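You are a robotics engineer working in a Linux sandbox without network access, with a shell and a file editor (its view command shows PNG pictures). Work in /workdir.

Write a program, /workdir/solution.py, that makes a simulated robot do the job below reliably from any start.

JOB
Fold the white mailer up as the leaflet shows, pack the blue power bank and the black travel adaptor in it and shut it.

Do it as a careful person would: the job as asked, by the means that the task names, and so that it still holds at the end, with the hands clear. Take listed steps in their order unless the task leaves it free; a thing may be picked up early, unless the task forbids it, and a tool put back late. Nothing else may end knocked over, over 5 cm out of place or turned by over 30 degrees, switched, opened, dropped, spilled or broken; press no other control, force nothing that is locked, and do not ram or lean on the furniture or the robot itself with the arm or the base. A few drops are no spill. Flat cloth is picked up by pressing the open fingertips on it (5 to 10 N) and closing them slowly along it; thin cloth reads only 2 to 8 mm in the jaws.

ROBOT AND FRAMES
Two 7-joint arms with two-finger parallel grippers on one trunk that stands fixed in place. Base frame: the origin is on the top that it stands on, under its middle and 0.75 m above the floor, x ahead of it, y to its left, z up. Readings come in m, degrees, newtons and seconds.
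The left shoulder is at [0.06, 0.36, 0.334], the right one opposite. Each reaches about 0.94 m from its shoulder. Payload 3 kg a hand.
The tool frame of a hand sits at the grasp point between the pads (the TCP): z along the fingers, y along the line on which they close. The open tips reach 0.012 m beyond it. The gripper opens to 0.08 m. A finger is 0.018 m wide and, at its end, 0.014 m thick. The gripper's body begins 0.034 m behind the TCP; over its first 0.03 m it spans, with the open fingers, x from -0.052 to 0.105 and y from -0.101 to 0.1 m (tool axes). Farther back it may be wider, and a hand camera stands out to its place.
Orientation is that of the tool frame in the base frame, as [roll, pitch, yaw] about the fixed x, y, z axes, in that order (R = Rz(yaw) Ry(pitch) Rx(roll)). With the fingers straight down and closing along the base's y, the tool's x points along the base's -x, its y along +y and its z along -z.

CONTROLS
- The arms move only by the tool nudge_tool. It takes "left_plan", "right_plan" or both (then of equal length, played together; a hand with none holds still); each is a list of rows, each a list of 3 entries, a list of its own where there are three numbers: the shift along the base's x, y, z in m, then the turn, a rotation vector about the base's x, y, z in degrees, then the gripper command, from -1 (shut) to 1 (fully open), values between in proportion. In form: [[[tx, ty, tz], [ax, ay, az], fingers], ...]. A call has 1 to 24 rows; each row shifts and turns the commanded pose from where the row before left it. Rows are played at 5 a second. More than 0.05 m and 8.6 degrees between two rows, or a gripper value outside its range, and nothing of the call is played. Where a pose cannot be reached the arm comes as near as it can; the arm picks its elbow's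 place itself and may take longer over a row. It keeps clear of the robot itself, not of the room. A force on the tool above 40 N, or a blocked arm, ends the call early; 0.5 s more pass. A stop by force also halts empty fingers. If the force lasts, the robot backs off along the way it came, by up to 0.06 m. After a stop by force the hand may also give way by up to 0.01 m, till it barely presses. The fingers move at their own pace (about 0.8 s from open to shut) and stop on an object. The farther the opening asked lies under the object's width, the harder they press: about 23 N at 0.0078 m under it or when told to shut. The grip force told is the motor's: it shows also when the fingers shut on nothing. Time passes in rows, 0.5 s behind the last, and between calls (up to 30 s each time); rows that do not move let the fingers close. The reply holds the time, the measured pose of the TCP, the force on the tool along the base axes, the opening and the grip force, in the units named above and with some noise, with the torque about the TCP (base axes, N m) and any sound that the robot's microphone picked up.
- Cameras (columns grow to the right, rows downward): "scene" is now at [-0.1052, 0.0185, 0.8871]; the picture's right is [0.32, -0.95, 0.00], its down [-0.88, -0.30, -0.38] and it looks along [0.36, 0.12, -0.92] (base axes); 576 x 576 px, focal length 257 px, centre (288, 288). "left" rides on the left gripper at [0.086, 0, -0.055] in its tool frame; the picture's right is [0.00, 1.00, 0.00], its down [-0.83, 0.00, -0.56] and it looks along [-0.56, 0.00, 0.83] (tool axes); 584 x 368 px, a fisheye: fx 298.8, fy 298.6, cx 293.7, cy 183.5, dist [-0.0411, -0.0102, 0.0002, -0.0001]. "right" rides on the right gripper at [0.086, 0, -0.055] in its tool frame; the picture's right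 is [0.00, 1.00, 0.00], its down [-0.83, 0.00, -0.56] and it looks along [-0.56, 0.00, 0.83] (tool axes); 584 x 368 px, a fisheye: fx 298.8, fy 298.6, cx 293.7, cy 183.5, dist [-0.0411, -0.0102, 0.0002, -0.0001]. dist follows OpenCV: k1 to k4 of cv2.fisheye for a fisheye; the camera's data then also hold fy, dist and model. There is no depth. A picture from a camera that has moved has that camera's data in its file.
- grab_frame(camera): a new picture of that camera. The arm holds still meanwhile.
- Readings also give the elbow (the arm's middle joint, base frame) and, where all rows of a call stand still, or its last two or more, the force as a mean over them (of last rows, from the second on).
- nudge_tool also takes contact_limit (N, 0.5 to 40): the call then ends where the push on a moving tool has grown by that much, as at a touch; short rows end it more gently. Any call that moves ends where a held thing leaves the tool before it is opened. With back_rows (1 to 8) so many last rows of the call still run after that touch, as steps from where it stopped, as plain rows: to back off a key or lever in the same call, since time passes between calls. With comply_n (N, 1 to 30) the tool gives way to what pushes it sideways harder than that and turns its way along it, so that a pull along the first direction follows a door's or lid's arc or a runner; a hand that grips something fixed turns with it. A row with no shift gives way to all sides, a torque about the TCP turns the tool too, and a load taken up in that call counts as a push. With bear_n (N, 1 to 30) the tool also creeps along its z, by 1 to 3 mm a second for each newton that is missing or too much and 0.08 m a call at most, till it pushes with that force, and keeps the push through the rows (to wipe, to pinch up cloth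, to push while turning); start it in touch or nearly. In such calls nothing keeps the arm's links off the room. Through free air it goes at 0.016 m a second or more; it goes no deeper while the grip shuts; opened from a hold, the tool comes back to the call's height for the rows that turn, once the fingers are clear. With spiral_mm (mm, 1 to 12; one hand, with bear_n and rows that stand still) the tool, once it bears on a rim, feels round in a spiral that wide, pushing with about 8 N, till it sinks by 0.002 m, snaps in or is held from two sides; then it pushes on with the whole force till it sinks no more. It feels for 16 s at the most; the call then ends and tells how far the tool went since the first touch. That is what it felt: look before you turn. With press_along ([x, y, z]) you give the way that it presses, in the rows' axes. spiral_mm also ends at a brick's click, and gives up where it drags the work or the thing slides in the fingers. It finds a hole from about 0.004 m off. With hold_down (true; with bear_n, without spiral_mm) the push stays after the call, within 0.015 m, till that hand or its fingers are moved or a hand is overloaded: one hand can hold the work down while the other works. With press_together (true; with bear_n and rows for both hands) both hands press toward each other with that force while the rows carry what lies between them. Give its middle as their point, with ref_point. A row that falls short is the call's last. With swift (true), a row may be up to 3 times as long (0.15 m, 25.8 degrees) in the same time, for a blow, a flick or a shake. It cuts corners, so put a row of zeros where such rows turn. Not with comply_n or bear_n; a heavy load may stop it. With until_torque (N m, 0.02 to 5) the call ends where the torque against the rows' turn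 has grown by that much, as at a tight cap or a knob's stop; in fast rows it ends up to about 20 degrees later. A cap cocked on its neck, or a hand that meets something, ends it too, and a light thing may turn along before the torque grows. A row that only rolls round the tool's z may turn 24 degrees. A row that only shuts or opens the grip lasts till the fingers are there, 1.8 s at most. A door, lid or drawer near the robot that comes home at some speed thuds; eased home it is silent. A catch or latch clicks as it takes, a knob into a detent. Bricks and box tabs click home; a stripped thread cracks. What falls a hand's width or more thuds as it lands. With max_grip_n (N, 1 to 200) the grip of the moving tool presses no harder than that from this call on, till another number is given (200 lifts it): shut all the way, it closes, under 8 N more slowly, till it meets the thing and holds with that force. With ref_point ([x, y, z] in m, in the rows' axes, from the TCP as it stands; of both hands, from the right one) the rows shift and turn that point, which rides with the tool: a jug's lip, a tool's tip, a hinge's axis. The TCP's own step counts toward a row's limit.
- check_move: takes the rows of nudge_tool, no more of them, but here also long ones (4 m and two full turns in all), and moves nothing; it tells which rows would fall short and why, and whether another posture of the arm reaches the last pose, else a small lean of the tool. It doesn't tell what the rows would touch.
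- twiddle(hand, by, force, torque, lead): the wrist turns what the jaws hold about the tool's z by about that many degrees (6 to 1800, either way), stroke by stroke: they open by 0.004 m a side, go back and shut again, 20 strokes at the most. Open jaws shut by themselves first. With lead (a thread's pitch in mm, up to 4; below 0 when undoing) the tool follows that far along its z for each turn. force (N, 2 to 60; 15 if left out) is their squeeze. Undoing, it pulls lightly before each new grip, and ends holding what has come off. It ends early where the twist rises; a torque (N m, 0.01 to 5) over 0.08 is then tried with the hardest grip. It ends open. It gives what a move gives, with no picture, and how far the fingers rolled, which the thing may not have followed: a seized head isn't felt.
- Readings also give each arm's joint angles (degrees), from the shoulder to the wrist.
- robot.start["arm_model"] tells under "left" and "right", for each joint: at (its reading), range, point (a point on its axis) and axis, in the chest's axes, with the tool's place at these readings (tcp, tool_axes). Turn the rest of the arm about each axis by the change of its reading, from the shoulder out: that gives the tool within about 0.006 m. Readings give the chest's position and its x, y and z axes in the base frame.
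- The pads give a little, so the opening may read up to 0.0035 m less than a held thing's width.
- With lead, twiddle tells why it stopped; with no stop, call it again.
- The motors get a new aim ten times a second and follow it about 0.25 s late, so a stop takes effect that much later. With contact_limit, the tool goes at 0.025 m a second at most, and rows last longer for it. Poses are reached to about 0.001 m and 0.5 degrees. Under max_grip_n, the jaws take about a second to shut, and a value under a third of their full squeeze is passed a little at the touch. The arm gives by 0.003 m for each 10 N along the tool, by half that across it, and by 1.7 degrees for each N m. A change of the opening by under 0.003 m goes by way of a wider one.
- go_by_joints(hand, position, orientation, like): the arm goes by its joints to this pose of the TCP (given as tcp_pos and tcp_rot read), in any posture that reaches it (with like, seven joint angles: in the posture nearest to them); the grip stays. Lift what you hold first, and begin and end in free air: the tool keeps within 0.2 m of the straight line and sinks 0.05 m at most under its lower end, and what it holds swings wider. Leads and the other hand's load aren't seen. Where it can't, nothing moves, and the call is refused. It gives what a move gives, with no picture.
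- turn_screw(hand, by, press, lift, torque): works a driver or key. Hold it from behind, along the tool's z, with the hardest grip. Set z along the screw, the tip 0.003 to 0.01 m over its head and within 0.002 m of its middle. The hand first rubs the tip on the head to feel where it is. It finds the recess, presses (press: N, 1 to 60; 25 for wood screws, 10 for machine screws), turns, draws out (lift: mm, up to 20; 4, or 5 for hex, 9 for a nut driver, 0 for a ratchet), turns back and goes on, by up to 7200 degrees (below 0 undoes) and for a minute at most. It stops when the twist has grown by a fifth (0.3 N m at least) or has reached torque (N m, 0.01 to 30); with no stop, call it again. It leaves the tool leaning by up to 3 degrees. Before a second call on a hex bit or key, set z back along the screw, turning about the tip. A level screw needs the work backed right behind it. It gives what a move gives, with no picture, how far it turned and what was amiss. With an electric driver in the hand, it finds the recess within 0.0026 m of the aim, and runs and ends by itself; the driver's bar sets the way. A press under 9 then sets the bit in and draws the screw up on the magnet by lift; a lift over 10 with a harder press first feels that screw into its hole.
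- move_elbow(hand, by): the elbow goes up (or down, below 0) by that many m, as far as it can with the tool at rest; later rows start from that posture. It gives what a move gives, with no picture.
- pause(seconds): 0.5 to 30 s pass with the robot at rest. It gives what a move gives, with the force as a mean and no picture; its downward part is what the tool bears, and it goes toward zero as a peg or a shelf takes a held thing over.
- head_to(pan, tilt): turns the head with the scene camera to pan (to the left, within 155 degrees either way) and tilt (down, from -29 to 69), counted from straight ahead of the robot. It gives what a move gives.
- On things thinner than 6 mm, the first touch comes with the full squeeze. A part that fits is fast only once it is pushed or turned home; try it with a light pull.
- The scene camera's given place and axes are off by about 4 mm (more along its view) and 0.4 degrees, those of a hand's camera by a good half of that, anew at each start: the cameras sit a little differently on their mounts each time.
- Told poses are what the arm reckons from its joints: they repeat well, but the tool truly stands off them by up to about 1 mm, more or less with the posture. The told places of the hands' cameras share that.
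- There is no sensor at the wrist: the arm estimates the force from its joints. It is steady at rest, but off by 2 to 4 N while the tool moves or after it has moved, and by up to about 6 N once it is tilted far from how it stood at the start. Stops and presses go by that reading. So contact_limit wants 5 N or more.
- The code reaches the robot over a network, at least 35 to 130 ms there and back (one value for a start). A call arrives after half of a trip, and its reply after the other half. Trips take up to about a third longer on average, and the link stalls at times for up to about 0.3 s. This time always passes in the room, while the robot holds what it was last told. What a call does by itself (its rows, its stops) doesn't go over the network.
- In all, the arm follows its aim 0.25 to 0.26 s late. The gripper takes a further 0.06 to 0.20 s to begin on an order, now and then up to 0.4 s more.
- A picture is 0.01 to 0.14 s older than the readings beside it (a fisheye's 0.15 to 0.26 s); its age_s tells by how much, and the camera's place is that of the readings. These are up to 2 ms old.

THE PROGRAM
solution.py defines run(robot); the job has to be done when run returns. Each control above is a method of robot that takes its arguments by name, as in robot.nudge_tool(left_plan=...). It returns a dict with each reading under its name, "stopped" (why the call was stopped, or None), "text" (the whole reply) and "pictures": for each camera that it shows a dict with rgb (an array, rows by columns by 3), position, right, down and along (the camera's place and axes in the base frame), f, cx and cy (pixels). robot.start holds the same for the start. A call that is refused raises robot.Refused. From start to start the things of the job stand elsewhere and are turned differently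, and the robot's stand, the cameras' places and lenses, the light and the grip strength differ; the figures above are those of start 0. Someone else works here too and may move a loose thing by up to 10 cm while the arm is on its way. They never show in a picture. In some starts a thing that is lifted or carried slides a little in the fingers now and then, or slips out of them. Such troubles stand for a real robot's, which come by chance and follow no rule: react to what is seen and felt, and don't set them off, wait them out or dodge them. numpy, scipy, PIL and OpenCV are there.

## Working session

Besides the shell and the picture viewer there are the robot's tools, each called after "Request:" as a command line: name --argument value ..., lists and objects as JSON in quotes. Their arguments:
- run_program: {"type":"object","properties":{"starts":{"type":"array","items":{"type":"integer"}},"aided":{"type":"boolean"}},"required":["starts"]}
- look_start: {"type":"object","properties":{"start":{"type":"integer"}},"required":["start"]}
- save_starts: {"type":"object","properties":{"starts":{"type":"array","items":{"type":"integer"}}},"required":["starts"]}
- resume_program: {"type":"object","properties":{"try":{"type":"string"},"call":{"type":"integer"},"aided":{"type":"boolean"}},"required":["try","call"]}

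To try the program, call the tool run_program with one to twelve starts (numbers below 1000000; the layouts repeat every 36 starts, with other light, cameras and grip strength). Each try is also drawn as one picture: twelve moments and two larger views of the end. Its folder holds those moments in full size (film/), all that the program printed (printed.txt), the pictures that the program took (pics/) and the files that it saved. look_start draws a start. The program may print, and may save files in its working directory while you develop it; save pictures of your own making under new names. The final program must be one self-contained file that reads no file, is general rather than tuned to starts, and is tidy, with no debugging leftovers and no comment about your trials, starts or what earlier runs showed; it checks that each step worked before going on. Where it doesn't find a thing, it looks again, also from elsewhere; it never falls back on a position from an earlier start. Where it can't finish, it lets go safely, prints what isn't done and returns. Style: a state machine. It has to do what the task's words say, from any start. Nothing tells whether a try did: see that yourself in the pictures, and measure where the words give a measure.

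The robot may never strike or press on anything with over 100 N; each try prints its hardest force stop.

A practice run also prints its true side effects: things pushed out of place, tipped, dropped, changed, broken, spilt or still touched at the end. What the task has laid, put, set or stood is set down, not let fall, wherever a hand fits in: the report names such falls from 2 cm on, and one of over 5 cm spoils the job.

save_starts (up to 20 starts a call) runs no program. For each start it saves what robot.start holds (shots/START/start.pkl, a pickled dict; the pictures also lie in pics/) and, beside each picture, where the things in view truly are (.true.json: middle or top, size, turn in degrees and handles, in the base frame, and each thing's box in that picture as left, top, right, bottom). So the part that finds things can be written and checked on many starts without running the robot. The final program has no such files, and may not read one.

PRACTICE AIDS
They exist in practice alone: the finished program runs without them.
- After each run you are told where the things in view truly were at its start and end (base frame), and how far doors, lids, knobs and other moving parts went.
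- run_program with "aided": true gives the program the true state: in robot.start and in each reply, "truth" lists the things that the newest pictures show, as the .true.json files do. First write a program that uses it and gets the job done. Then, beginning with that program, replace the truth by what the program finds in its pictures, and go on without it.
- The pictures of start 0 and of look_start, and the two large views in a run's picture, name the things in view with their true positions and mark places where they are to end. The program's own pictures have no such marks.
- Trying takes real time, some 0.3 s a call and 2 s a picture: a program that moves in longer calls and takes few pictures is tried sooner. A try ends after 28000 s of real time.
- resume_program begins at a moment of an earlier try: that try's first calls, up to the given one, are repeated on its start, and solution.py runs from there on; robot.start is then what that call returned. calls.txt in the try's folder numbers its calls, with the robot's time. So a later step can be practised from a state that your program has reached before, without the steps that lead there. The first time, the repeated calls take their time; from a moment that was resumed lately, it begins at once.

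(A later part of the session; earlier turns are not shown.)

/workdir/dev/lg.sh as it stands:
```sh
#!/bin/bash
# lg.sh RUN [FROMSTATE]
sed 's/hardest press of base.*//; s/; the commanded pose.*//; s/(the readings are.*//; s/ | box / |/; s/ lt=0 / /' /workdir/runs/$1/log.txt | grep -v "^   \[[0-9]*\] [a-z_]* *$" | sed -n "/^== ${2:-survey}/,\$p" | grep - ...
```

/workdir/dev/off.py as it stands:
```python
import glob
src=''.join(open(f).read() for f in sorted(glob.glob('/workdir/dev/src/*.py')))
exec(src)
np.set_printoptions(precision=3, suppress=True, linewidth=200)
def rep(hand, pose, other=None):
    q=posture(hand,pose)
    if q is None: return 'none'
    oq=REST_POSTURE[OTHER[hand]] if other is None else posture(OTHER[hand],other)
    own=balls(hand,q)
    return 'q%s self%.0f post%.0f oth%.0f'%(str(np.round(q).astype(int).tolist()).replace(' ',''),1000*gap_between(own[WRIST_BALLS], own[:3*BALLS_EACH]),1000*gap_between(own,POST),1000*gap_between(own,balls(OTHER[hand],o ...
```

```bash
cd /workdir; cat tmp/b83.py; echo ------; cat tmp/fp.py; echo ------; cat tmp/sq.py; echo -----; cat dev/devtools.py; echo ----; cat dev/full_truth.py; cat dev/res.py
```

```text
exec(open('/workdir/dev/per.py').read())
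d='/workdir/runs/077_start83'; R=load_run(d); clutter=pickle.load(open(d+'/clutter.pkl','rb'))
r0=[r for r in R if r['kind']=='item'][0]
room=Room(r0['table'],clutter); print('littered',room.littered(vec(0.258,-0.105)))
for r in [R[0]]+[r for r in R if r['kind']=='item' and len(r['views'])==1][:1]:
    V=mkviews(r,r0['mounts'])
    for v in V:
        px=v.project(vec(0.258,-0.105,0.022)[None]); 
        if not v.shows(px)[0]: continue
        o=[]
        for m in item_masks(v,BANK):
            for ol in blobs(v,m):
                top=v.on_plane(ol,BANK.height); area=cv2.contourArea(cv2.convexHull(top[:,:2].astype(np.float32)))/(BANK.width*BANK.length)
                if np.linalg.norm(top.mean(0)[:2]-(0.258,-0.105))<0.06: p,mis,pix=fit_item(v,BANK,ol); o.append('a%.2f mis%.1f lim%.1f'%(area,mis*1000,3.2+400*pix))
        print(v.camera,np.round(v.colours(px)-v.wood,2),o)
------
exec(open('/workdir/dev/per.py').read())
import sys
for k in sys.argv[1:]:
    d='/workdir/runs/072_start'+k; R=load_run(d); clutter=pickle.load(open(d+'/clutter.pkl','rb'))
    for r in R:
        if r['kind']=='blank' and len(r['views'])==1 and r['views'][0]['path']:
            V=mkviews(r,r['mounts']); room=Room(r['table'],clutter)
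            o=''
            for it in ITEMS:
                t=r['things'].get(it.name); T=Place(*t['centre'][:2],0); F=find_item(it,V,room)
                o+=' %s: n=%d '%(it.name[:5],len(F))+' '.join('%.0f'%(1000*p.apart(T)) if p.apart(T)<0.02 else '!!(%.2f,%.2f)'%p[:2] for p in F)
            if '!!' in o: print(k,r['n'],o,r['views'][0]['path'][-14:])
------
import re,glob,sys
for d in sorted(sum((glob.glob('runs/%s_start*'%k) for k in sys.argv[1:]),[])):
    L=open(d+'/log.txt').read().split('\n'); start=None
    for i,l in enumerate(L):
        if re.search(r' (roll|catch)_side t=',l): start=i; kind=l.split()[1][:5]
        if ' squeeze_side t=' in l and start:
            seg=L[start+1:i]
            if any('FORCED' in x for x in seg): continue
            hand='r' if any(re.search(r'r \[\d+,-?\d+,5[01]\]',x) for x in seg) and not any(re.search(r'l \[\d+,-?\d+,4[56]\]',x) for x in seg) else 'l'
            o=[]
            for x in seg[6:]:
                if 'click' in x: o.append('CLICK%d'%x.count('click'))
                m=re.search(hand+r' \[\d+,-?\d+,(\d+)\] F\[(.*?)\] g(\d+)',x); a=re.search(hand+r'i=(\d+)',x); b=re.search(hand+r't=(\d+)',x); t=re.search(r'tilt\(\d+, ([\d.]+)',x)
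                if m and a and b and int(m.group(1))<100: o.append('g%s:%s/%d%s'%(m.group(3),b.group(1),int(a.group(1))+int(b.group(1)),'^%d'%(float(t.group(1))*1000) if t else ''))
            print(d[-7:],hand,kind,' '.join(o)); start=None
-----


# ============================================================ DEV ONLY
LOG = open('log.txt', 'w')
np.set_printoptions(precision=4, suppress=True, linewidth=200)
def log(*a):
    print(*a, file=LOG); LOG.flush()
SH={'front wall':'F','back wall':'B','lid':'L','tuck flap':'T','left front ear':'lfe','right front ear':'rfe','left back ear':'lbe','right back ear':'rbe','left outer wall':'lo','left wall top':'lt','left inner wall':'li','right outer wall':'ro','right wall top':'rt','right inner wall':'ri','left lid wing':'lw','right lid wing':'rw'}
class DevRig(Rig):
    def __init__(s, robot):
        s.pool = set(); s.n = 0; s.things = {}; s.ang = {}; s.seen = {}; s.verbose = False; s.box = None
        super().__init__(robot); s.take(robot.start)
        for h in HANDS:
            if robot.start[h + '_grip_force'] > 3: s.opening[h] = 0
    def take(s, r):
        tr = r.get('truth', [])
        if isinstance(tr, dict): tr = tr.get('things', [])
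        s.seen = {}; s.fresh = set()
        for t in tr:
            n = t['name']; s.things[n] = t; s.fresh.add(n); s.pool.add(n)
            if n == 'white mailer': s.box = Place(t['centre'][0], t['centre'][1], t['yaw']); s.tilt = (t.get('tilt'), t['centre'][2])
            elif n.startswith('white mailer ') and n[13:] in SH: s.ang[SH[n[13:]]] = s.seen[SH[n[13:]]] = t['now']
        Y = []
        for n, t in s.things.items():
            if n in s.fresh and n[13:] in ('front wall', 'back wall', 'left outer wall', 'right outer wall'):
                Y.append((n[13:], vec(*t['pivot'])))
        s.pivots = dict(Y)
    def call(s, name, **kw):
        try: r = super().call(name, **kw)
        except s.robot.Refused as e:
            log('   REFUSED', name, str(e)[:200]); raise
        s.n += 1; s.take(r)
        extra = ' '.join(l for l in r['text'].split('\n') if not l.startswith(('hardest press','left_','right_','time_s','chest','head pan','pictures','truth','left joints','right joints','stopped','stops so far')))
        if name != 'grab_frame' and (r.get('stopped') or extra.strip()): log(f'   [{s.n}] {name}', r.get('stopped') and str(r['stopped'])[:110] or '', extra[:220])
        return r
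    def say(s, tag, hands='lr'):
        r = s.reading; o = f"[{s.n}] {tag} t={r['time_s']:.0f}"
        for h in HANDS:
            if h[0] in hands:
                o += f" | {h[0]} {np.round(s.pose(h).p*1000).astype(int).tolist()} F{np.round(s.force(h)).astype(int).tolist()} g{s.gap(h)*1000:.0f}".replace(', ', ',')
                if 'q' in hands: o += ' q' + str(np.round(s.joints(h)).astype(int).tolist()).replace(' ', '')
        b = s.box
        log(o, f'| box {b.x*1000:.0f},{b.y*1000:.0f},{b.yaw:.0f}' + (f' tilt{s.tilt}' if s.tilt[0] else '') if b else '', ' '.join(f'{k}={v:.0f}' for k, v in sorted(s.seen.items()) if abs(v) > 1.5))
    def must(s, paths, **k):
        try: super().must(paths, **k)
        finally:
            if s.verbose: s.say('      .', ''.join(h[0] for h in HANDS if h in paths or s.aim[h].p[2] < 0.1))
    def look(s, c='scene'): return s.call('grab_frame', camera=c)
LONG={'F':'front','B':'back','L':'lid','T':'tuck','lfe':'left front ear','rfe':'right front ear','lbe':'left back ear','rbe':'right back ear','lo':'left outer','lt':'left top','li':'left inner','ro':'right outer','rt':'right top','ri':'right inner','lw':'left wing','rw':'right wing'}
import pickle
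RECORDS=[]
def record(kind, rig, views, **more):
    RECORDS.append(dict(kind=kind, n=rig.n, t=rig.reading['time_s'], state=getattr(rig,'state',None), views=[v if isinstance(v, dict) else v.note for v in views], box=rig.box and tuple(fine_box(rig)), ang=dict(rig.ang), things={k:v for k,v in rig.things.items() if k in (BANK.name, ADAPTOR.name)}, fresh=set(rig.pool), **more))
    pickle.dump(RECORDS, open('records.pkl','wb'))
def note(rig, camera, picture):
    return dict(camera=camera, sum=int(np.asarray(picture['rgb'], np.int64).sum()), joints={h: rig.joints(h).tolist() for h in HANDS}, poses={h: (rig.pose(h).p.tolist(), rig.pose(h).R.tolist()) for h in HANDS}, gaps={h: rig.gap(h) for h in HANDS})
def perr(p, x, y, yaw, ways=1): return '%.1f,%.1f,%.1f' % (1000 * (p.x - x), 1000 * (p.y - y), wrap(ways * (p.yaw - yaw)) / ways)
class LogEyes(Eyes):
    """real perception, recorded"""
    def view(s, camera, picture):
        v = super().view(camera, picture); v.note = note(s.rig, camera, picture); return v
    def shoot(s, *c):
        s.rig.pool = set(); return super().shoot(*c)
    def rec(s, kind, views, **more):
        record(kind, s.rig, views, mounts={**{c: m.copy() for c, m in s.mounts.items()}, **{'w' + c: m.copy() for c, m in s.woods.items()}}, before=s.shape and as_state(s.shape), table=s.room and s.room.table, **more)
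    def read_room(s, views):
        s.rec('room', views); s.quiet = True; super().read_room(views); s.quiet = False; log('  table', np.round(s.room.table, 3)); pickle.dump(s.room.clutter, open('clutter.pkl', 'wb'))
        for it in ITEMS: s.tell(it)
    quiet = False
    def tell(s, it):
        t = s.rig.things.get(it.name); p = s.places.get(it)
        log('  item', it.name[:5], p and '%.3f,%.3f,%.0f' % p, t and p and 'err ' + perr(p, *t['centre'][:2], t['yaw'], it.ways), t and (t['centre'][2] > 0.015 or t['centre'][2] < 0.01 or t['tilt']) and t or '')
    def read_item(s, it, views, near=None):
        was = s.places.get(it); super().read_item(it, views, near)
        if not s.quiet and not (was and near is was and s.places[it].apart(was) < 0.02): s.rec('item', views, item=it.name); s.tell(it)
    def read_blank(s, views):
        s.rec('blank', views); ok = super().read_blank(views)
        log('[%d] blank t=%.0f' % (s.rig.n, s.rig.reading['time_s']), ok and '%.3f,%.3f,%.1f' % s.shape.place, ok and s.rig.box and 'err ' + perr(s.shape.place, *fine_box(s.rig))); return ok
    def read_mounts(s, views):
        if not s.quiet: s.rec('mounts', views)
        super().read_mounts(views)
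    subst = False
    def truth_shape(s):
        rig = s.rig; return Shape(Place(*map(float, fine_box(rig))), {v: rig.ang.get(k, 0.0) for k, v in LONG.items()})
    def read_shape(s, views, sought):
        rig = s.rig; s.rec('shape', views, sought=list(sought), fast=list(s.fast)); ok = super().read_shape(views, sought)
        if not rig.box:
            log('[%d] SHAPE t=%.0f' % (rig.n, rig.reading['time_s']), ok, '%.3f,%.3f,%.1f' % s.shape.place, ' '.join('%s=%.0f' % (k, s.shape.angles[v]) for k, v in LONG.items() if abs(s.shape.angles[v]) > 3)); return ok
        T = s.truth_shape(); d = as_state(s.shape) - as_state(T); d[2] = wrap(d[2]); rig.seen = dict(rig.ang)
        errs = ' '.join('%s%+.0f' % (k, d[ENTRY[v]]) for k, v in LONG.items() if abs(d[ENTRY[v]]) > 4.5 and k[1:] not in ('t', 'i'))
        bad = not ok or np.linalg.norm(d[:2]) > 0.006 or abs(d[2]) > 3 or any(abs(d[ENTRY[v]]) > 20 for k, v in LONG.items() if k[1:] not in ("t", "i") and not (len(views) == 2 and k[1:] == "o"))
        rig.say('SHAPE%d %.2f err %s %s%s' % (len(views), share_seen(views, as_state(s.shape)), perr(s.shape.place, *T.place), errs, ' PERR' * int(bad)), '')
        if bad and s.subst: s.shape = T; return True
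        return ok
    def packed(s):
        out = super().packed(); true = {}
        for it in ITEMS:
            t = s.rig.things.get(it.name); b = s.shape.place
            if t:
                X, Y = turned(vec(*t['centre'][:2]) - (b.x, b.y), -b.yaw)
                if abs(X) < 0.08 and abs(Y) < 0.06: true[it] = X
        log('  packed', {k.name[:5]: round(v, 3) for k, v in out.items()}, 'true', {k.name[:5]: round(float(v), 3) for k, v in true.items()}, 'PERR' if s.rig.box and set(out) != set(true) else '')
        return true if s.rig.box and s.subst and set(out) != set(true) else out
    def still_there(s, views):
        s.rec('confirm', views); ok = super().still_there(views); b = s.rig.box
        if b and ok != near(b, s.shape.place, 0.009, 4):
            s.rig.say('confirm %s PERR' % ok, '')
            if s.subst: return not ok
        return ok
class DevJob(Job):
    def __init__(s, rig, eyes):
        super().__init__(rig, eyes)
        for name in s.STATES: setattr(s, name, s.wrapped(name, getattr(s, name)))
        for obj, names in ((s.handler, 'draw_out pick carry set_down pack'), (s.slider, 'push drag'), (s.folder, 'prise bend take_wing drop_wing take_front drop_front turn_ear gather_ears lift_side roll_side catch_side squeeze_side crease_back squeeze_again raise_lid tuck_lid press_lid')):
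            for name in names.split(): setattr(obj, name, s.traced(name, getattr(obj, name)))
    def wrapped(s, name, f):
        def g():
            e = s.eyes; SNAPS[s.rig.n] = dict(state=name, mounts={c: m.tolist() for c, m in e.mounts.items()}, woods={c: m.tolist() for c, m in e.woods.items()}, table=e.room and tuple(map(float, e.room.table)), clutter=e.room and np.packbits(e.room.clutter).tobytes(), places={i.name: tuple(map(float, p)) for i, p in e.places.items()}, shape=e.shape and as_state(e.shape).tolist(), things=dict(s.rig.things), ang=dict(s.rig.ang), box=s.rig.box and tuple(s.rig.box), fast=list(e.fast), clicks=s.rig.clicks); pickle.dump(SNAPS, open('snaps.pkl', 'wb'))
            s.rig.state = name; log('== %s [%d] t=%.0f' % (name, s.rig.n, s.rig.reading['time_s']))
            try: return f()
            except Trouble as e:
                import traceback
                s.rig.say('TROUBLE %s @%s' % (e, '>'.join('%s:%d' % (x.name, x.lineno) for x in traceback.extract_tb(e.__traceback__)[1:] if x.name != 'g')), 'lrq'); raise
        return g
    def traced(s, name, f):
        def g(*a, **k):
            was = s.rig.verbose; s.rig.verbose = name in VERBOSE
            try: r = f(*a, **k)
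            finally: s.rig.verbose = was
            s.rig.say('  ' + name, ''); return r
        return g
def run(robot):
    import traceback
    try: experiment(robot)
    except Exception: log(traceback.format_exc())
def fine_box(rig):
    """box place from the pivots of the parts"""
    P = {'front wall': (0, -0.0615), 'back wall': (0, 0.0615), 'left outer wall': (-0.093, 0), 'right outer wall': (0.093, 0)}
    flat = {'tuck flap': (0, 0.254), 'lid': (0, 0.134), 'left lid wing': (-0.082, 0.194), 'right lid wing': (0.082, 0.194)}
    b = rig.box; A = [(0, 0)]; W = [(b.x, b.y)]
    for n, t in rig.things.items():
        if n in rig.pool and 'pivot' in t and t['pivot'][2] < 0.0035:
            loc = turned(vec(*t['pivot'][:2]) - (b.x, b.y), -b.yaw)
            if n[13:] in P or n[13:] in flat: A.append({**P, **flat}[n[13:]]); W.append(t['pivot'][:2])
    A, W = np.array(A, float), np.array(W, float); a, w = A - A.mean(0), W - W.mean(0)
    if len(A) < 3: return b
    yaw = math.degrees(math.atan2((a[:,0]*w[:,1]-a[:,1]*w[:,0]).sum(), (a*w).sum())); o = W.mean(0) - turned(A.mean(0), yaw)
    res = np.abs(turned(A, yaw) + o - W).max()
    if res > 0.002: log('   fine_box residual', res)
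    return Place(o[0], o[1], yaw)

SNAPS = {}
VERBOSE = ('tuck_lid', 'raise_lid', 'lift_side', 'catch_side', 'squeeze_side', 'squeeze_again', 'gather_ears', 'prise', 'bend', 'crease_back')
def restore(rig, eyes, blob, n):
    import base64, zlib
    d = pickle.loads(zlib.decompress(base64.b64decode(blob))); rig.n = n
    for c in CAMERAS: eyes.mounts[c][:] = d['mounts'][c]; eyes.woods[c][:] = d['woods'][c]
    eyes.room = Room(d['table'], np.unpackbits(np.frombuffer(d['clutter'], np.uint8))[:Room.SHAPE[0] * Room.SHAPE[1]].reshape(Room.SHAPE) > 0)
    rig.walls = eyes.room.walls(); eyes.fast = d.get('fast', of('left', LOCKED) + of('right', LOCKED)); rig.clicks = d.get('clicks', 2)
    eyes.places = {i: Place(*d['places'][i.name]) for i in ITEMS if i.name in d['places']}; eyes.shape = as_shape(np.array(d['shape']))
    rig.things = {**d['things'], **rig.things}; rig.ang = {**d['ang'], **rig.ang}; rig.box = rig.box or (d['box'] and Place(*d['box']))
    return d['state']
----
def experiment(robot):
    rig = DevRig(robot); DevJob(rig, LogEyes(rig)).run(); rig.look(); rig.say('end')
"""res.py RUN CALL EYES [STATE] [STOPSTATE]: builds a solution that resumes there"""
import sys, pickle, zlib, base64, os
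run, n, eyes = sys.argv[1], int(sys.argv[2]), sys.argv[3]
S = pickle.load(open('/workdir/runs/%s/snaps.pkl' % run, 'rb'))
k = max(k for k in S if k <= n)
state = sys.argv[4] if len(sys.argv) > 4 and sys.argv[4] != '-' else S[k]['state']; stop = sys.argv[5] if len(sys.argv) > 5 else None
open('/workdir/tmp/resume.py', 'w').write('''
def experiment(robot):
    if robot.start['time_s'] < 5:
        rig = DevRig(robot); DevJob(rig, LogEyes(rig)).run(); rig.look(); rig.say('end'); return
    rig = DevRig(robot); eyes = %s(rig); restore(rig, eyes, %r, %d); job = DevJob(rig, eyes)
    if %r: setattr(job, %r, lambda: 'done')
    job.run(%r); rig.look(); rig.say('end')
''' % (eyes, base64.b64encode(zlib.compress(pickle.dumps(S[k]))), n, stop, stop, state))
os.system('/workdir/dev/build.sh /workdir/tmp/resume.py'); print(k, state)
```

```bash
cd /workdir; ls runs | tail -50; ls shots | tr '\n' ' '; cat dev/per.py | head -80; cat dev/data.py
```

```text
067_start16
067_start19
067_start24
067_start26
067_start29
067_start3
068_start0
068_start3
069_start36
069_start37
069_start39
069_start41
069_start45
069_start48
069_start52
069_start55
069_start60
069_start62
069_start63
069_start65
070_start3
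071_start3
072_start36
072_start38
072_start40
072_start41
072_start43
072_start45
072_start46
072_start48
072_start52
072_start55
072_start57
072_start60
073_start57
074_start57
075_start57
076_start57
077_start78
077_start80
077_start83
077_start85
077_start86
077_start87
077_start89
077_start90
077_start92
077_start94
077_start95
077_start97
0 1 10 11 12 13 14 15 16 17 18 19 2 20 21 22 23 24 25 26 27 28 29 3 30 31 32 33 34 35 4 5 6 7 8 9 exec(open('/workdir/dev/off.py').read()); exec(open('/workdir/dev/data.py').read())
LONG={'F':'front','B':'back','L':'lid','T':'tuck','lfe':'left front ear','rfe':'right front ear','lbe':'left back ear','rbe':'right back ear','lo':'left outer','lt':'left top','li':'left inner','ro':'right outer','rt':'right top','ri':'right inner','lw':'left wing','rw':'right wing'}
SHORT={v:k for k,v in LONG.items()}
import time
def mkviews(r, mounts):
    return [View(v['camera'], picture(v), {h: (vec(*v['joints'][h]), Pose(vec(*v['poses'][h][0]), np.array(v['poses'][h][1])), v['gaps'][h]) for h in HANDS}, mounts[v['camera']], mounts['w'+v['camera']]) for v in r['views']]
def newmounts(): return {**{c: np.zeros(6) for c in ('scene', 'left', 'right')}, **{'w'+c: np.zeros(3) for c in ('scene', 'left', 'right')}}
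def truth(r): return Shape(Place(*r['box']), {v: r['ang'].get(k, 0.0) for k, v in LONG.items()})
def overlay(view, state, z=2, crop=True):
    im = np.array(view.picture['rgb']).copy(); im = (im * (0.55 + 0.45 * view.clear[..., None])).astype(np.uint8)
    im = cv2.resize(im, None, fx=z, fy=z, interpolation=cv2.INTER_CUBIC)
    px, ac, sh = (p[0] for p in rim_pixels(view, panel_frames(state[None]), np.arange(len(RIMS.panel))))
    st = edge_strength(view, px, ac, 2).max(-1)
    for p, a, s, t in zip(px, ac, sh, st):
        if s:
            q = (p + 0.5) * z - 0.5; cv2.line(im, tuple(np.round(q).astype(int)), tuple(np.round(q + 2 * a).astype(int)), (0, 200, 0) if t > 0.5 else (255, 0, 0), 1)
    if crop:
        lo = np.clip((px.min(0) - 12) * z, 0, None).astype(int); hi = ((px.max(0) + 12) * z).astype(int); im = im[lo[1]:hi[1], lo[0]:hi[0]]
    return im

def setwood(V):
    for c in ('scene','left','right'):
        W=[v for v in V if v.camera==c]; W[0].wood[:]=wood_colour(W)
import pickle, glob, json, os, cv2, numpy as np
def load_run(d):
    """records with pictures attached"""
    R = pickle.load(open(d + '/records.pkl', 'rb')); by = {}
    cache = '/workdir/tmp/sums_' + os.path.basename(d) + '.pkl'
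    if os.path.exists(cache): by = pickle.load(open(cache, 'rb'))
    else:
        for p in glob.glob(d + '/pics/*.png'): by[int(cv2.imread(p).astype(np.int64).sum())] = p
        pickle.dump(by, open(cache, 'wb'))
    for r in R:
        for v in r['views']: v['path'] = by.get(v['sum'])
    return R
def picture(v):
    c = json.load(open(v['path'][:-4] + '.json')); c['rgb'] = cv2.imread(v['path'])[:, :, ::-1].copy(); return c
def sheet(images, cols, name, scale=1.0):
    h = max(i.shape[0] for i in images); w = max(i.shape[1] for i in images); rows = -(-len(images) // cols)
    out = np.zeros((rows * h, cols * w, 3), np.uint8)
    for k, i in enumerate(images):
        if i.ndim == 2: i = np.dstack([i] * 3)
        out[k // cols * h:k // cols * h + i.shape[0], k % cols * w:k % cols * w + i.shape[1]] = np.clip(i, 0, 255)
    if scale != 1: out = cv2.resize(out, None, fx=scale, fy=scale, interpolation=cv2.INTER_AREA if scale < 1 else cv2.INTER_CUBIC)
    cv2.imwrite('/workdir/tmp/' + name + '.png', out[:, :, ::-1])
```

```bash
cd /workdir; python3 tmp/sq.py 072 077 | cut -c1-330; dev/lg.sh 077_start89 right_side 260 | head -120
```

```text
start36 r roll_ g18:83/169 g14:74/172^3 g10:76/180^3 CLICK2 g14:80/179
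start36 l roll_ g18:84/167 g12:70/176 g9:71/180^3 g14:70/177 g10:69/179 CLICK2 g14:80/180
start38 r catch g14:74/172^3 g9:70/180^2 g14:70/179 g10:69/178 g14:70/179 g9:75/180 CLICK2 g14:80/179
start38 l roll_ g19:87/166 g14:74/173 g9:79/181^3 CLICK2 g13:80/179
start40 r roll_ g19:87/166^3 g15:75/172^3 g10:72/180^3 g14:80/179 CLICK2 g10:81/181 g14:81/179
start40 l catch g18:83/168 g15:76/172^3 g10:77/180^3 CLICK2 g14:80/179
start41 r roll_ CLICK2 g12:81/180 g10:81/180 g14:81/179
start41 l roll_ g16:76/171 CLICK2 g12:81/180 g10:81/180 g14:81/179
start43 r catch g12:71/175^3 g11:70/178^3 g13:70/178^3 g10:69/179^2 g14:71/175 g10:69/178 g14:70/178 g9:70/181 CLICK2 g14:81/180
start43 l roll_ g19:85/167^2 g13:72/174^3 g10:69/178^3 g14:69/178 g10:77/180 CLICK2 g13:80/179
start45 r roll_ g18:85/167^2 g15:76/171^3 g10:80/180^3 CLICK2 g14:80/179
start45 l roll_ g22:97/163 g18:84/167 g14:73/173^2 g10:69/177^3 g15:70/177 g10:69/179 CLICK2 g14:81/180
start46 r roll_ g13:72/174^2 g10:70/178^3 g14:70/178 g10:69/178 g15:71/174^3 g12:70/175^4 g14:70/175^3 g10:69/179^3 g14:74/172 g14:72/173
start46 r catch g12:78/180 g10:78/180 g13:78/179 g9:79/180 CLICK2 g14:80/180
start46 l catch g13:72/174 g10:71/180^3 g14:69/179 g9:76/181 g14:79/179 CLICK2 g10:80/180 g14:80/180
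start48 r roll_ g20:88/165 g17:81/169^3 g15:75/171^3 g15:74/172^3 g14:74/173^3 g15:74/173^5 g14:73/174^5 g16:76/170^3 g12:70/174^3 g16:76/172^4 g15:75/172^4
start48 r catch g16:77/171 g14:74/172^2 g10:75/179^2 g14:78/180 g10:79/180 CLICK2 g14:80/180
start48 l roll_ g22:98/163 g20:90/165^3 g18:83/168^3 g17:80/169^4 g17:80/169^3 g17:80/170^4 g17:77/170^6 g15:76/172^5 g15:75/173^5 g9:71/180^5 CLICK2 g14:83/179
start52 r roll_ g13:72/174^3 g10:69/178^3 g14:69/178 g9:69/180 g14:71/174 g12:70/176 g14:70/175^3 g9:78/180^2 CLICK2 g14:80/180
start52 l roll_ g16:70/178 g13:70/175 g9:71/181 g14:69/178 g9:73/180 g14:78/179 g10:79/180 CLICK2 g14:80/180
start55 r roll_ g14:74/172^3 g9:72/180^3 g14:69/178 g9:73/181 CLICK2 g14:81/179
start55 l roll_ g12:70/178 g9:70/180 g14:69/179 g9:70/180 g14:69/179 g9:70/180 CLICK2 g14:80/180
start57 r roll_ g20:88/165^3 g16:80/170^3 g11:69/177^3 g14:73/173^3 g14:73/173^3 g15:76/172 g14:72/172 g14:73/173^5 g9:70/180^4 CLICK2 g14:83/179
start57 l roll_ g20:90/165^2 g17:82/169^3 g12:72/175^3 g16:78/170^2 g16:78/170^2 g16:76/172^5 g15:74/172^5 g15:74/173^6 g10:80/181^5 CLICK2 g14:80/179^2
start60 r roll_ g18:85/168^3 g13:72/173^3 g11:70/176^3 g14:70/176 g10:69/178 g14:70/178 g10:69/179 CLICK2 g14:81/179
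start60 l roll_ g20:89/165^2 g15:75/171^3 g9:74/180^2 CLICK2 g14:80/179
start78 r roll_ g19:88/166^3 g13:71/175^2 g10:74/180^3 CLICK2 g15:80/179
start78 l roll_ g14:72/173^3 g10:69/177^3 g14:70/179 g9:70/180 CLICK2 g15:80/180
start80 r roll_ g18:84/167^3 g12:69/176 g10:69/179 g15:70/176 g12:70/176 g14:70/176 g10:69/179 g15:69/177 g9:69/180 g15:72/173^3 g13:72/174^3
start85 r roll_ g15:75/172^3 g9:74/180^3 CLICK2 g14:80/179
start85 l roll_ g15:73/172^3 g9:73/180^3 g14:80/180 CLICK2 g10:80/180 g15:81/180
start86 r roll_ g25:98/161 g22:97/163 g20:89/165^3 g17:82/169^3 g16:79/170^4 g16:77/171^4 g16:77/171^4 g16:75/171^5 g15:74/172^5 g15:74/173^5 g9:71/180^5 CLICK2 g14:86/180
start86 l roll_ g22:97/163 g20:88/166 g17:82/169^3 g16:79/170^4 g16:79/170^3 g16:78/170^3 g17:78/171^5 g16:76/171^5 g15:75/173^5 g9:71/180^5 CLICK2 g14:87/180
start87 r roll_ g17:80/169 CLICK2 g12:81/180 g10:81/180 g13:82/180
start87 l roll_ g12:70/178 g10:69/179 g14:69/179 g9:70/180 CLICK2 g14:81/180
start89 r roll_ g20:89/165^3 g17:80/169^3 g13:71/174^3 g16:77/171 g16:75/171^2 g15:74/172^5 g14:72/173^5 g16:77/171^3 g14:72/173^3 g16:76/172^5 g15:75/172^5
start90 r roll_ g22:97/162 g19:87/166^3 g15:77/171^3 g10:78/180^3 CLICK2 g14:80/179^3
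start90 l roll_ g18:84/167 g15:77/170^3 g10:73/181^3 g14:80/179 CLICK2 g10:81/180 g14:81/179
start92 r roll_ g18:82/168 g13:72/174^3 g10:76/180^3 CLICK2 g14:80/179^2
start92 l roll_ g22:96/162 g20:88/165 g14:74/173^2 g10:77/180^2 CLICK2 g14:80/179
start94 r roll_ g18:85/167^2 g16:78/170^3 g9:71/180^3 g14:69/178 g10:69/179 g14:71/175 g11:69/176 g15:73/173^4 g11:69/177^5 CLICK2 g14:83/180
start94 l roll_ g22:97/163 g19:88/166^3 g15:76/171^3 g10:79/180^3 CLICK2 g14:81/180
start95 r roll_ g24:99/161 g21:94/164 g18:84/167^3 g13:72/174^3 g9:74/180^3 CLICK2 g14:80/179
start95 l roll_ g16:69/179 g12:70/177 g9:71/180^3 g14:70/177 g10:69/178 g14:74/173 g13:70/174 g15:73/173^5 g9:71/180^5 CLICK2 g14:84/180
start97 r roll_ g19:85/167^2 g14:73/174^2 CLICK2 g10:80/180^3 g14:81/180
start97 l roll_ g19:85/167^2 g14:73/174^2 g10:78/180^3 CLICK2 g14:80/179
[436] SHAPE2 0.92 err 0.0,-0.2,0.1  t=802 |297,72,-87 B=90 F=90 L=-79 T=59 lbe=85 lfe=84 lw=86 rbe=88 rfe=85 rw=87
   [440] nudge_tool stopped in row 11 (right hand): the force on the tool changed by as much as was asked
[447]   lift_side t=830 |297,75,-87 B=90 F=90 L=-79 lbe=88 lfe=88 lw=86 rbe=88 rfe=85 rt=10
[451] SHAPE2 0.92 err 0.1,0.4,-0.2 rfe-6 ro-30 t=832 |297,75,-87 B=90 F=90 L=-79 T=59 lbe=88 lfe=88 lw=86 rbe=88 rfe=85 ro=51 rt=10 rw=87
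[460]   roll_side t=852 |297,75,-87 B=90 F=90 lbe=88 lfe=88 lw=86 rbe=90 rfe=90 ri=9 ro=90 rt=98 rw=87
   [464] nudge_tool stopped in row 3 (right hand): the held thing left the tool
   [490] nudge_tool stopped in row 2 (right hand): the force on the tool passed its limit at 40 N 
[500]   squeeze_side t=908 |297,71,-87 tilt(2, 0.005) B=90 F=90 L=-80 lbe=82 lfe=84 lo=2 lw=86 rbe=88 ri=58 rt=56 rw=87
[508] SHAPE3 0.90 err 0.3,0.2,-0.1 rfe-5 t=917 |297,71,-87 B=70 F=80 L=-80 T=59 lbe=78 lfe=81 lw=86 rbe=88 rfe=85 ri=57 ro=50 rt=55 rw=87
[524] SHAPE2 0.64 err 8.1,2.4,0.6 B+27 L-5 lfe+5 rfe-5 PERR t=938 |305,71,-87 tilt(11, 0.01) B=66 F=78 L=-80 T=59 lbe=74 lfe=75 lw=86 rbe=88 rfe=85 ri=57 ro=50 rt=55 rw=87
[532]   catch_side t=950 |318,109,-84 B=69 F=78 lbe=74 lfe=73 rbe=118 rfe=100 ri=60 ro=69 rt=50 rw=87
   [533] nudge_tool stopped in row 2 (right hand): the force on the tool passed its limit at 48 N 
   [535] nudge_tool stopped in row 9 (right hand): the force on the tool passed its limit at 42 N 
   [537] nudge_tool stopped in row 18 (right hand): the force on the tool passed its limit at 43 N 
[538] TROUBLE a move was stopped or fell short @right_side:2255>fold_right_side:2028>fold_side:2024>squeeze_side:1976>must:2330>must:285 t=960 | l [294,163,69] F[2,-1,0] g0 q[37,2,3,172,-2,7,-28] | r [323,14,90] F[0,0,1] g51 q[94,16,-35,146,32,20,27] |323,102,
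   [543] nudge_tool  heard: thud, thud
[550] SHAPE3 0.12 err -350.9,-97.6,-6.4 F+10 B+31 lfe+7 rfe-5 PERR t=974 |664,171,-80 tilt(164, -0.656) B=62 F=65 L=-80 T=59 lbe=74 lfe=73 lw=86 rbe=88 rfe=85 ri=60 ro=49 rt=52 rw=86
[557] SHAPE3 0.10 err -350.9,-97.6,-6.4 F+10 B+31 lfe+7 rfe-5 PERR t=982 |664,171,-80 tilt(164, -0.656) B=62 F=65 L=-80 T=59 lbe=74 lfe=73 lw=86 rbe=88 rfe=85 ri=60 ro=49 rt=52 rw=86
[564] SHAPE3 0.12 err -350.9,-97.6,-6.4 F+10 B+31 lfe+7 rfe-5 PERR t=991 |664,171,-80 tilt(164, -0.656) B=62 F=65 L=-80 T=59 lbe=74 lfe=73 lw=86 rbe=88 rfe=85 ri=60 ro=49 rt=52 rw=86
[564] TROUBLE the mailer is not to be made out @right_side:2250>look:1312 t=991 | l [365,234,360] F[1,-2,0] g80 q[22,-41,0,152,0,69,-38] | r [299,-86,360] F[1,0,0] g80 q[47,-34,1,147,1,67,-12] |664,171,-80 tilt(164, -0.656) B=62 F=65 L=-80 T=59 lbe=74 lfe=73 l
[571] SHAPE3 0.12 err -350.9,-97.6,-6.4 F+10 B+31 lfe+7 rfe-5 PERR t=998 |664,171,-80 tilt(164, -0.656) B=62 F=65 L=-80 T=59 lbe=74 lfe=73 lw=86 rbe=88 rfe=85 ri=60 ro=49 rt=52 rw=86
[578] SHAPE3 0.10 err -350.9,-97.6,-6.4 F+10 B+31 lfe+7 rfe-5 PERR t=1006 |664,171,-80 tilt(164, -0.656) B=62 F=65 L=-80 T=59 lbe=74 lfe=73 lw=86 rbe=88 rfe=85 ri=60 ro=49 rt=52 rw=86
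[585] SHAPE3 0.11 err -350.9,-97.6,-6.4 F+10 B+31 lfe+7 rfe-5 PERR t=1015 |664,171,-80 tilt(164, -0.656) B=62 F=65 L=-80 T=59 lbe=74 lfe=73 lw=86 rbe=88 rfe=85 ri=60 ro=49 rt=52 rw=86
[585] TROUBLE the mailer is not to be made out @right_side:2250>look:1312 t=1015 | l [365,234,360] F[-1,0,0] g80 q[22,-41,0,152,0,69,-38] | r [300,-86,360] F[0,0,1] g80 q[48,-34,1,147,0,67,-12] |664,171,-80 tilt(164, -0.656) B=62 F=65 L=-80 T=59 lbe=74 lfe=73 
[592] SHAPE3 0.12 err -350.9,-97.6,-6.4 F+10 B+31 lfe+7 rfe-5 PERR t=1022 |664,171,-80 tilt(164, -0.656) B=62 F=65 L=-80 T=59 lbe=74 lfe=73 lw=86 rbe=88 rfe=85 ri=60 ro=49 rt=52 rw=86
[599] SHAPE3 0.10 err -350.9,-97.6,-6.4 F+10 B+31 lfe+7 rfe-5 PERR t=1030 |664,171,-80 tilt(164, -0.656) B=62 F=65 L=-80 T=59 lbe=74 lfe=73 lw=86 rbe=88 rfe=85 ri=60 ro=49 rt=52 rw=86
[606] SHAPE3 0.12 err -350.9,-97.6,-6.4 F+10 B+31 lfe+7 rfe-5 PERR t=1040 |664,171,-80 tilt(164, -0.656) B=62 F=65 L=-80 T=59 lbe=74 lfe=73 lw=86 rbe=88 rfe=85 ri=60 ro=49 rt=52 rw=86
[606] TROUBLE the mailer is not to be made out @right_side:2250>look:1312 t=1040 | l [365,234,360] F[1,-1,-1] g80 q[22,-41,0,152,0,69,-38] | r [300,-87,360] F[0,1,0] g80 q[48,-34,1,148,0,67,-12] |664,171,-80 tilt(164, -0.656) B=62 F=65 L=-80 T=59 lbe=74 lfe=73
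[613] SHAPE3 0.12 err -350.9,-97.6,-6.4 F+10 B+31 lfe+7 rfe-5 PERR t=1047 |664,171,-80 tilt(164, -0.656) B=62 F=65 L=-80 T=59 lbe=74 lfe=73 lw=86 rbe=88 rfe=85 ri=60 ro=49 rt=52 rw=86
[620] SHAPE3 0.11 err -350.9,-97.6,-6.4 F+10 B+31 lfe+7 rfe-5 PERR t=1054 |664,171,-80 tilt(164, -0.656) B=62 F=65 L=-80 T=59 lbe=74 lfe=73 lw=86 rbe=88 rfe=85 ri=60 ro=49 rt=52 rw=86
[627] SHAPE3 0.12 err -350.9,-97.6,-6.4 F+10 B+31 lfe+7 rfe-5 PERR t=1063 |664,171,-80 tilt(164, -0.656) B=62 F=65 L=-80 T=59 lbe=74 lfe=73 lw=86 rbe=88 rfe=85 ri=60 ro=49 rt=52 rw=86
[627] TROUBLE the mailer is not to be made out @right_side:2250>look:1312 t=1063 | l [364,234,360] F[0,-1,-1] g80 q[22,-41,0,152,0,69,-38] | r [300,-86,360] F[1,1,-2] g80 q[47,-34,1,147,1,67,-12] |664,171,-80 tilt(164, -0.656) B=62 F=65 L=-80 T=59 lbe=74 lfe=7
[634] SHAPE3 0.13 err -350.9,-97.6,-6.4 F+10 B+31 lfe+7 rfe-5 PERR t=1070 |664,171,-80 tilt(164, -0.656) B=62 F=65 L=-80 T=59 lbe=74 lfe=73 lw=86 rbe=88 rfe=85 ri=60 ro=49 rt=52 rw=86
[641] SHAPE3 0.10 err -350.9,-97.6,-6.4 F+10 B+31 lfe+7 rfe-5 PERR t=1078 |664,171,-80 tilt(164, -0.656) B=62 F=65 L=-80 T=59 lbe=74 lfe=73 lw=86 rbe=88 rfe=85 ri=60 ro=49 rt=52 rw=86
[648] SHAPE3 0.12 err -350.9,-97.6,-6.4 F+10 B+31 lfe+7 rfe-5 PERR t=1087 |664,171,-80 tilt(164, -0.656) B=62 F=65 L=-80 T=59 lbe=74 lfe=73 lw=86 rbe=88 rfe=85 ri=60 ro=49 rt=52 rw=86
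[648] TROUBLE the mailer is not to be made out @right_side:2250>look:1312 t=1087 | l [365,234,360] F[0,1,0] g80 q[22,-41,0,152,0,69,-37] | r [300,-87,360] F[0,-1,0] g80 q[48,-34,1,147,0,67,-12] |664,171,-80 tilt(164, -0.656) B=62 F=65 L=-80 T=59 lbe=74 lfe=73 
[655] SHAPE3 0.13 err -350.9,-97.6,-6.4 F+10 B+31 lfe+7 rfe-5 PERR t=1094 |664,171,-80 tilt(164, -0.656) B=62 F=65 L=-80 T=59 lbe=74 lfe=73 lw=86 rbe=88 rfe=85 ri=60 ro=49 rt=52 rw=86
[662] SHAPE3 0.11 err -350.9,-97.6,-6.4 F+10 B+31 lfe+7 rfe-5 PERR t=1101 |664,171,-80 tilt(164, -0.656) B=62 F=65 L=-80 T=59 lbe=74 lfe=73 lw=86 rbe=88 rfe=85 ri=60 ro=49 rt=52 rw=86
[669] SHAPE3 0.12 err -350.9,-97.6,-6.4 F+10 B+31 lfe+7 rfe-5 PERR t=1111 |664,171,-80 tilt(164, -0.656) B=62 F=65 L=-80 T=59 lbe=74 lfe=73 lw=86 rbe=88 rfe=85 ri=60 ro=49 rt=52 rw=86
[669] TROUBLE the mailer is not to be made out @right_side:2250>look:1312 t=1111 | l [365,234,360] F[-1,0,0] g80 q[22,-41,0,152,0,69,-38] | r [300,-87,360] F[0,0,1] g80 q[48,-34,1,148,0,67,-12] |664,171,-80 tilt(164, -0.656) B=62 F=65 L=-80 T=59 lbe=74 lfe=73 
[676] SHAPE3 0.13 err -350.9,-97.6,-6.4 F+10 B+31 lfe+7 rfe-5 PERR t=1118 |664,171,-80 tilt(164, -0.656) B=62 F=65 L=-80 T=59 lbe=74 lfe=73 lw=86 rbe=88 rfe=85 ri=60 ro=49 rt=52 rw=86
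[683] SHAPE3 0.10 err -350.9,-97.6,-6.4 F+10 B+31 lfe+7 rfe-5 PERR t=1125 |664,171,-80 tilt(164, -0.656) B=62 F=65 L=-80 T=59 lbe=74 lfe=73 lw=86 rbe=88 rfe=85 ri=60 ro=49 rt=52 rw=86
[690] SHAPE3 0.11 err -350.9,-97.6,-6.4 F+10 B+31 lfe+7 rfe-5 PERR t=1134 |664,171,-80 tilt(164, -0.656) B=62 F=65 L=-80 T=59 lbe=74 lfe=73 lw=86 rbe=88 rfe=85 ri=60 ro=49 rt=52 rw=86
[690] TROUBLE the mailer is not to be made out @right_side:2250>look:1312 t=1134 | l [365,233,360] F[1,0,0] g80 q[22,-41,0,152,0,69,-38] | r [300,-86,360] F[0,1,-1] g80 q[48,-34,1,147,1,67,-12] |664,171,-80 tilt(164, -0.656) B=62 F=65 L=-80 T=59 lbe=74 lfe=73 
[697] SHAPE3 0.12 err -350.9,-97.6,-6.4 F+10 B+31 lfe+7 rfe-5 PERR t=1142 |664,171,-80 tilt(164, -0.656) B=62 F=65 L=-80 T=59 lbe=74 lfe=73 lw=86 rbe=88 rfe=85 ri=60 ro=49 rt=52 rw=86
[704] SHAPE3 0.11 err -350.9,-97.6,-6.4 F+10 B+31 lfe+7 rfe-5 PERR t=1149 |664,171,-80 tilt(164, -0.656) B=62 F=65 L=-80 T=59 lbe=74 lfe=73 lw=86 rbe=88 rfe=85 ri=60 ro=49 rt=52 rw=86
[711] SHAPE3 0.12 err -350.9,-97.6,-6.4 F+10 B+31 lfe+7 rfe-5 PERR t=1158 |664,171,-80 tilt(164, -0.656) B=62 F=65 L=-80 T=59 lbe=74 lfe=73 lw=86 rbe=88 rfe=85 ri=60 ro=49 rt=52 rw=86
[711] TROUBLE the mailer is not to be made out @right_side:2250>look:1312 t=1158 | l [365,234,360] F[1,-1,1] g80 q[22,-41,0,152,0,69,-38] | r [300,-86,360] F[-1,0,-1] g80 q[48,-34,1,147,1,67,-12] |664,171,-80 tilt(164, -0.656) B=62 F=65 L=-80 T=59 lbe=74 lfe=7
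[718] SHAPE3 0.12 err -350.9,-97.6,-6.4 F+10 B+31 lfe+7 rfe-5 PERR t=1165 |664,171,-80 tilt(164, -0.656) B=62 F=65 L=-80 T=59 lbe=74 lfe=73 lw=86 rbe=88 rfe=85 ri=60 ro=49 rt=52 rw=86
[725] SHAPE3 0.11 err -350.9,-97.6,-6.4 F+10 B+31 lfe+7 rfe-5 PERR t=1173 |664,171,-80 tilt(164, -0.656) B=62 F=65 L=-80 T=59 lbe=74 lfe=73 lw=86 rbe=88 rfe=85 ri=60 ro=49 rt=52 rw=86
[732] SHAPE3 0.11 err -350.9,-97.6,-6.4 F+10 B+31 lfe+7 rfe-5 PERR t=1182 |664,171,-80 tilt(164, -0.656) B=62 F=65 L=-80 T=59 lbe=74 lfe=73 lw=86 rbe=88 rfe=85 ri=60 ro=49 rt=52 rw=86
[732] TROUBLE the mailer is not to be made out @right_side:2250>look:1312 t=1182 | l [364,233,360] F[0,0,0] g80 q[22,-41,0,152,0,69,-38] | r [300,-87,360] F[0,0,-1] g80 q[48,-34,1,147,0,67,-12] |664,171,-80 tilt(164, -0.656) B=62 F=65 L=-80 T=59 lbe=74 lfe=73 
[739] SHAPE3 0.12 err -350.9,-97.6,-6.4 F+10 B+31 lfe+7 rfe-5 PERR t=1189 |664,171,-80 tilt(164, -0.656) B=62 F=65 L=-80 T=59 lbe=74 lfe=73 lw=86 rbe=88 rfe=85 ri=60 ro=49 rt=52 rw=86
[746] SHAPE3 0.10 err -350.9,-97.6,-6.4 F+10 B+31 lfe+7 rfe-5 PERR t=1197 |664,171,-80 tilt(164, -0.656) B=62 F=65 L=-80 T=59 lbe=74 lfe=73 lw=86 rbe=88 rfe=85 ri=60 ro=49 rt=52 rw=86
[753] SHAPE3 0.11 err -350.9,-97.6,-6.4 F+10 B+31 lfe+7 rfe-5 PERR t=1206 |664,171,-80 tilt(164, -0.656) B=62 F=65 L=-80 T=59 lbe=74 lfe=73 lw=86 rbe=88 rfe=85 ri=60 ro=49 rt=52 rw=86
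[753] TROUBLE the mailer is not to be made out @right_side:2250>look:1312 t=1206 | l [364,234,360] F[0,0,-2] g80 q[22,-41,0,152,0,69,-37] | r [300,-86,360] F[1,0,0] g80 q[48,-34,1,147,0,67,-12] |664,171,-80 tilt(164, -0.656) B=62 F=65 L=-80 T=59 lbe=74 lfe=73 
[756] end t=1212 | l [420,360,260] F[1,1,0] g80 | r [420,-360,260] F[0,0,-1] g80 |664,171,-80 tilt(164, -0.656) 
```

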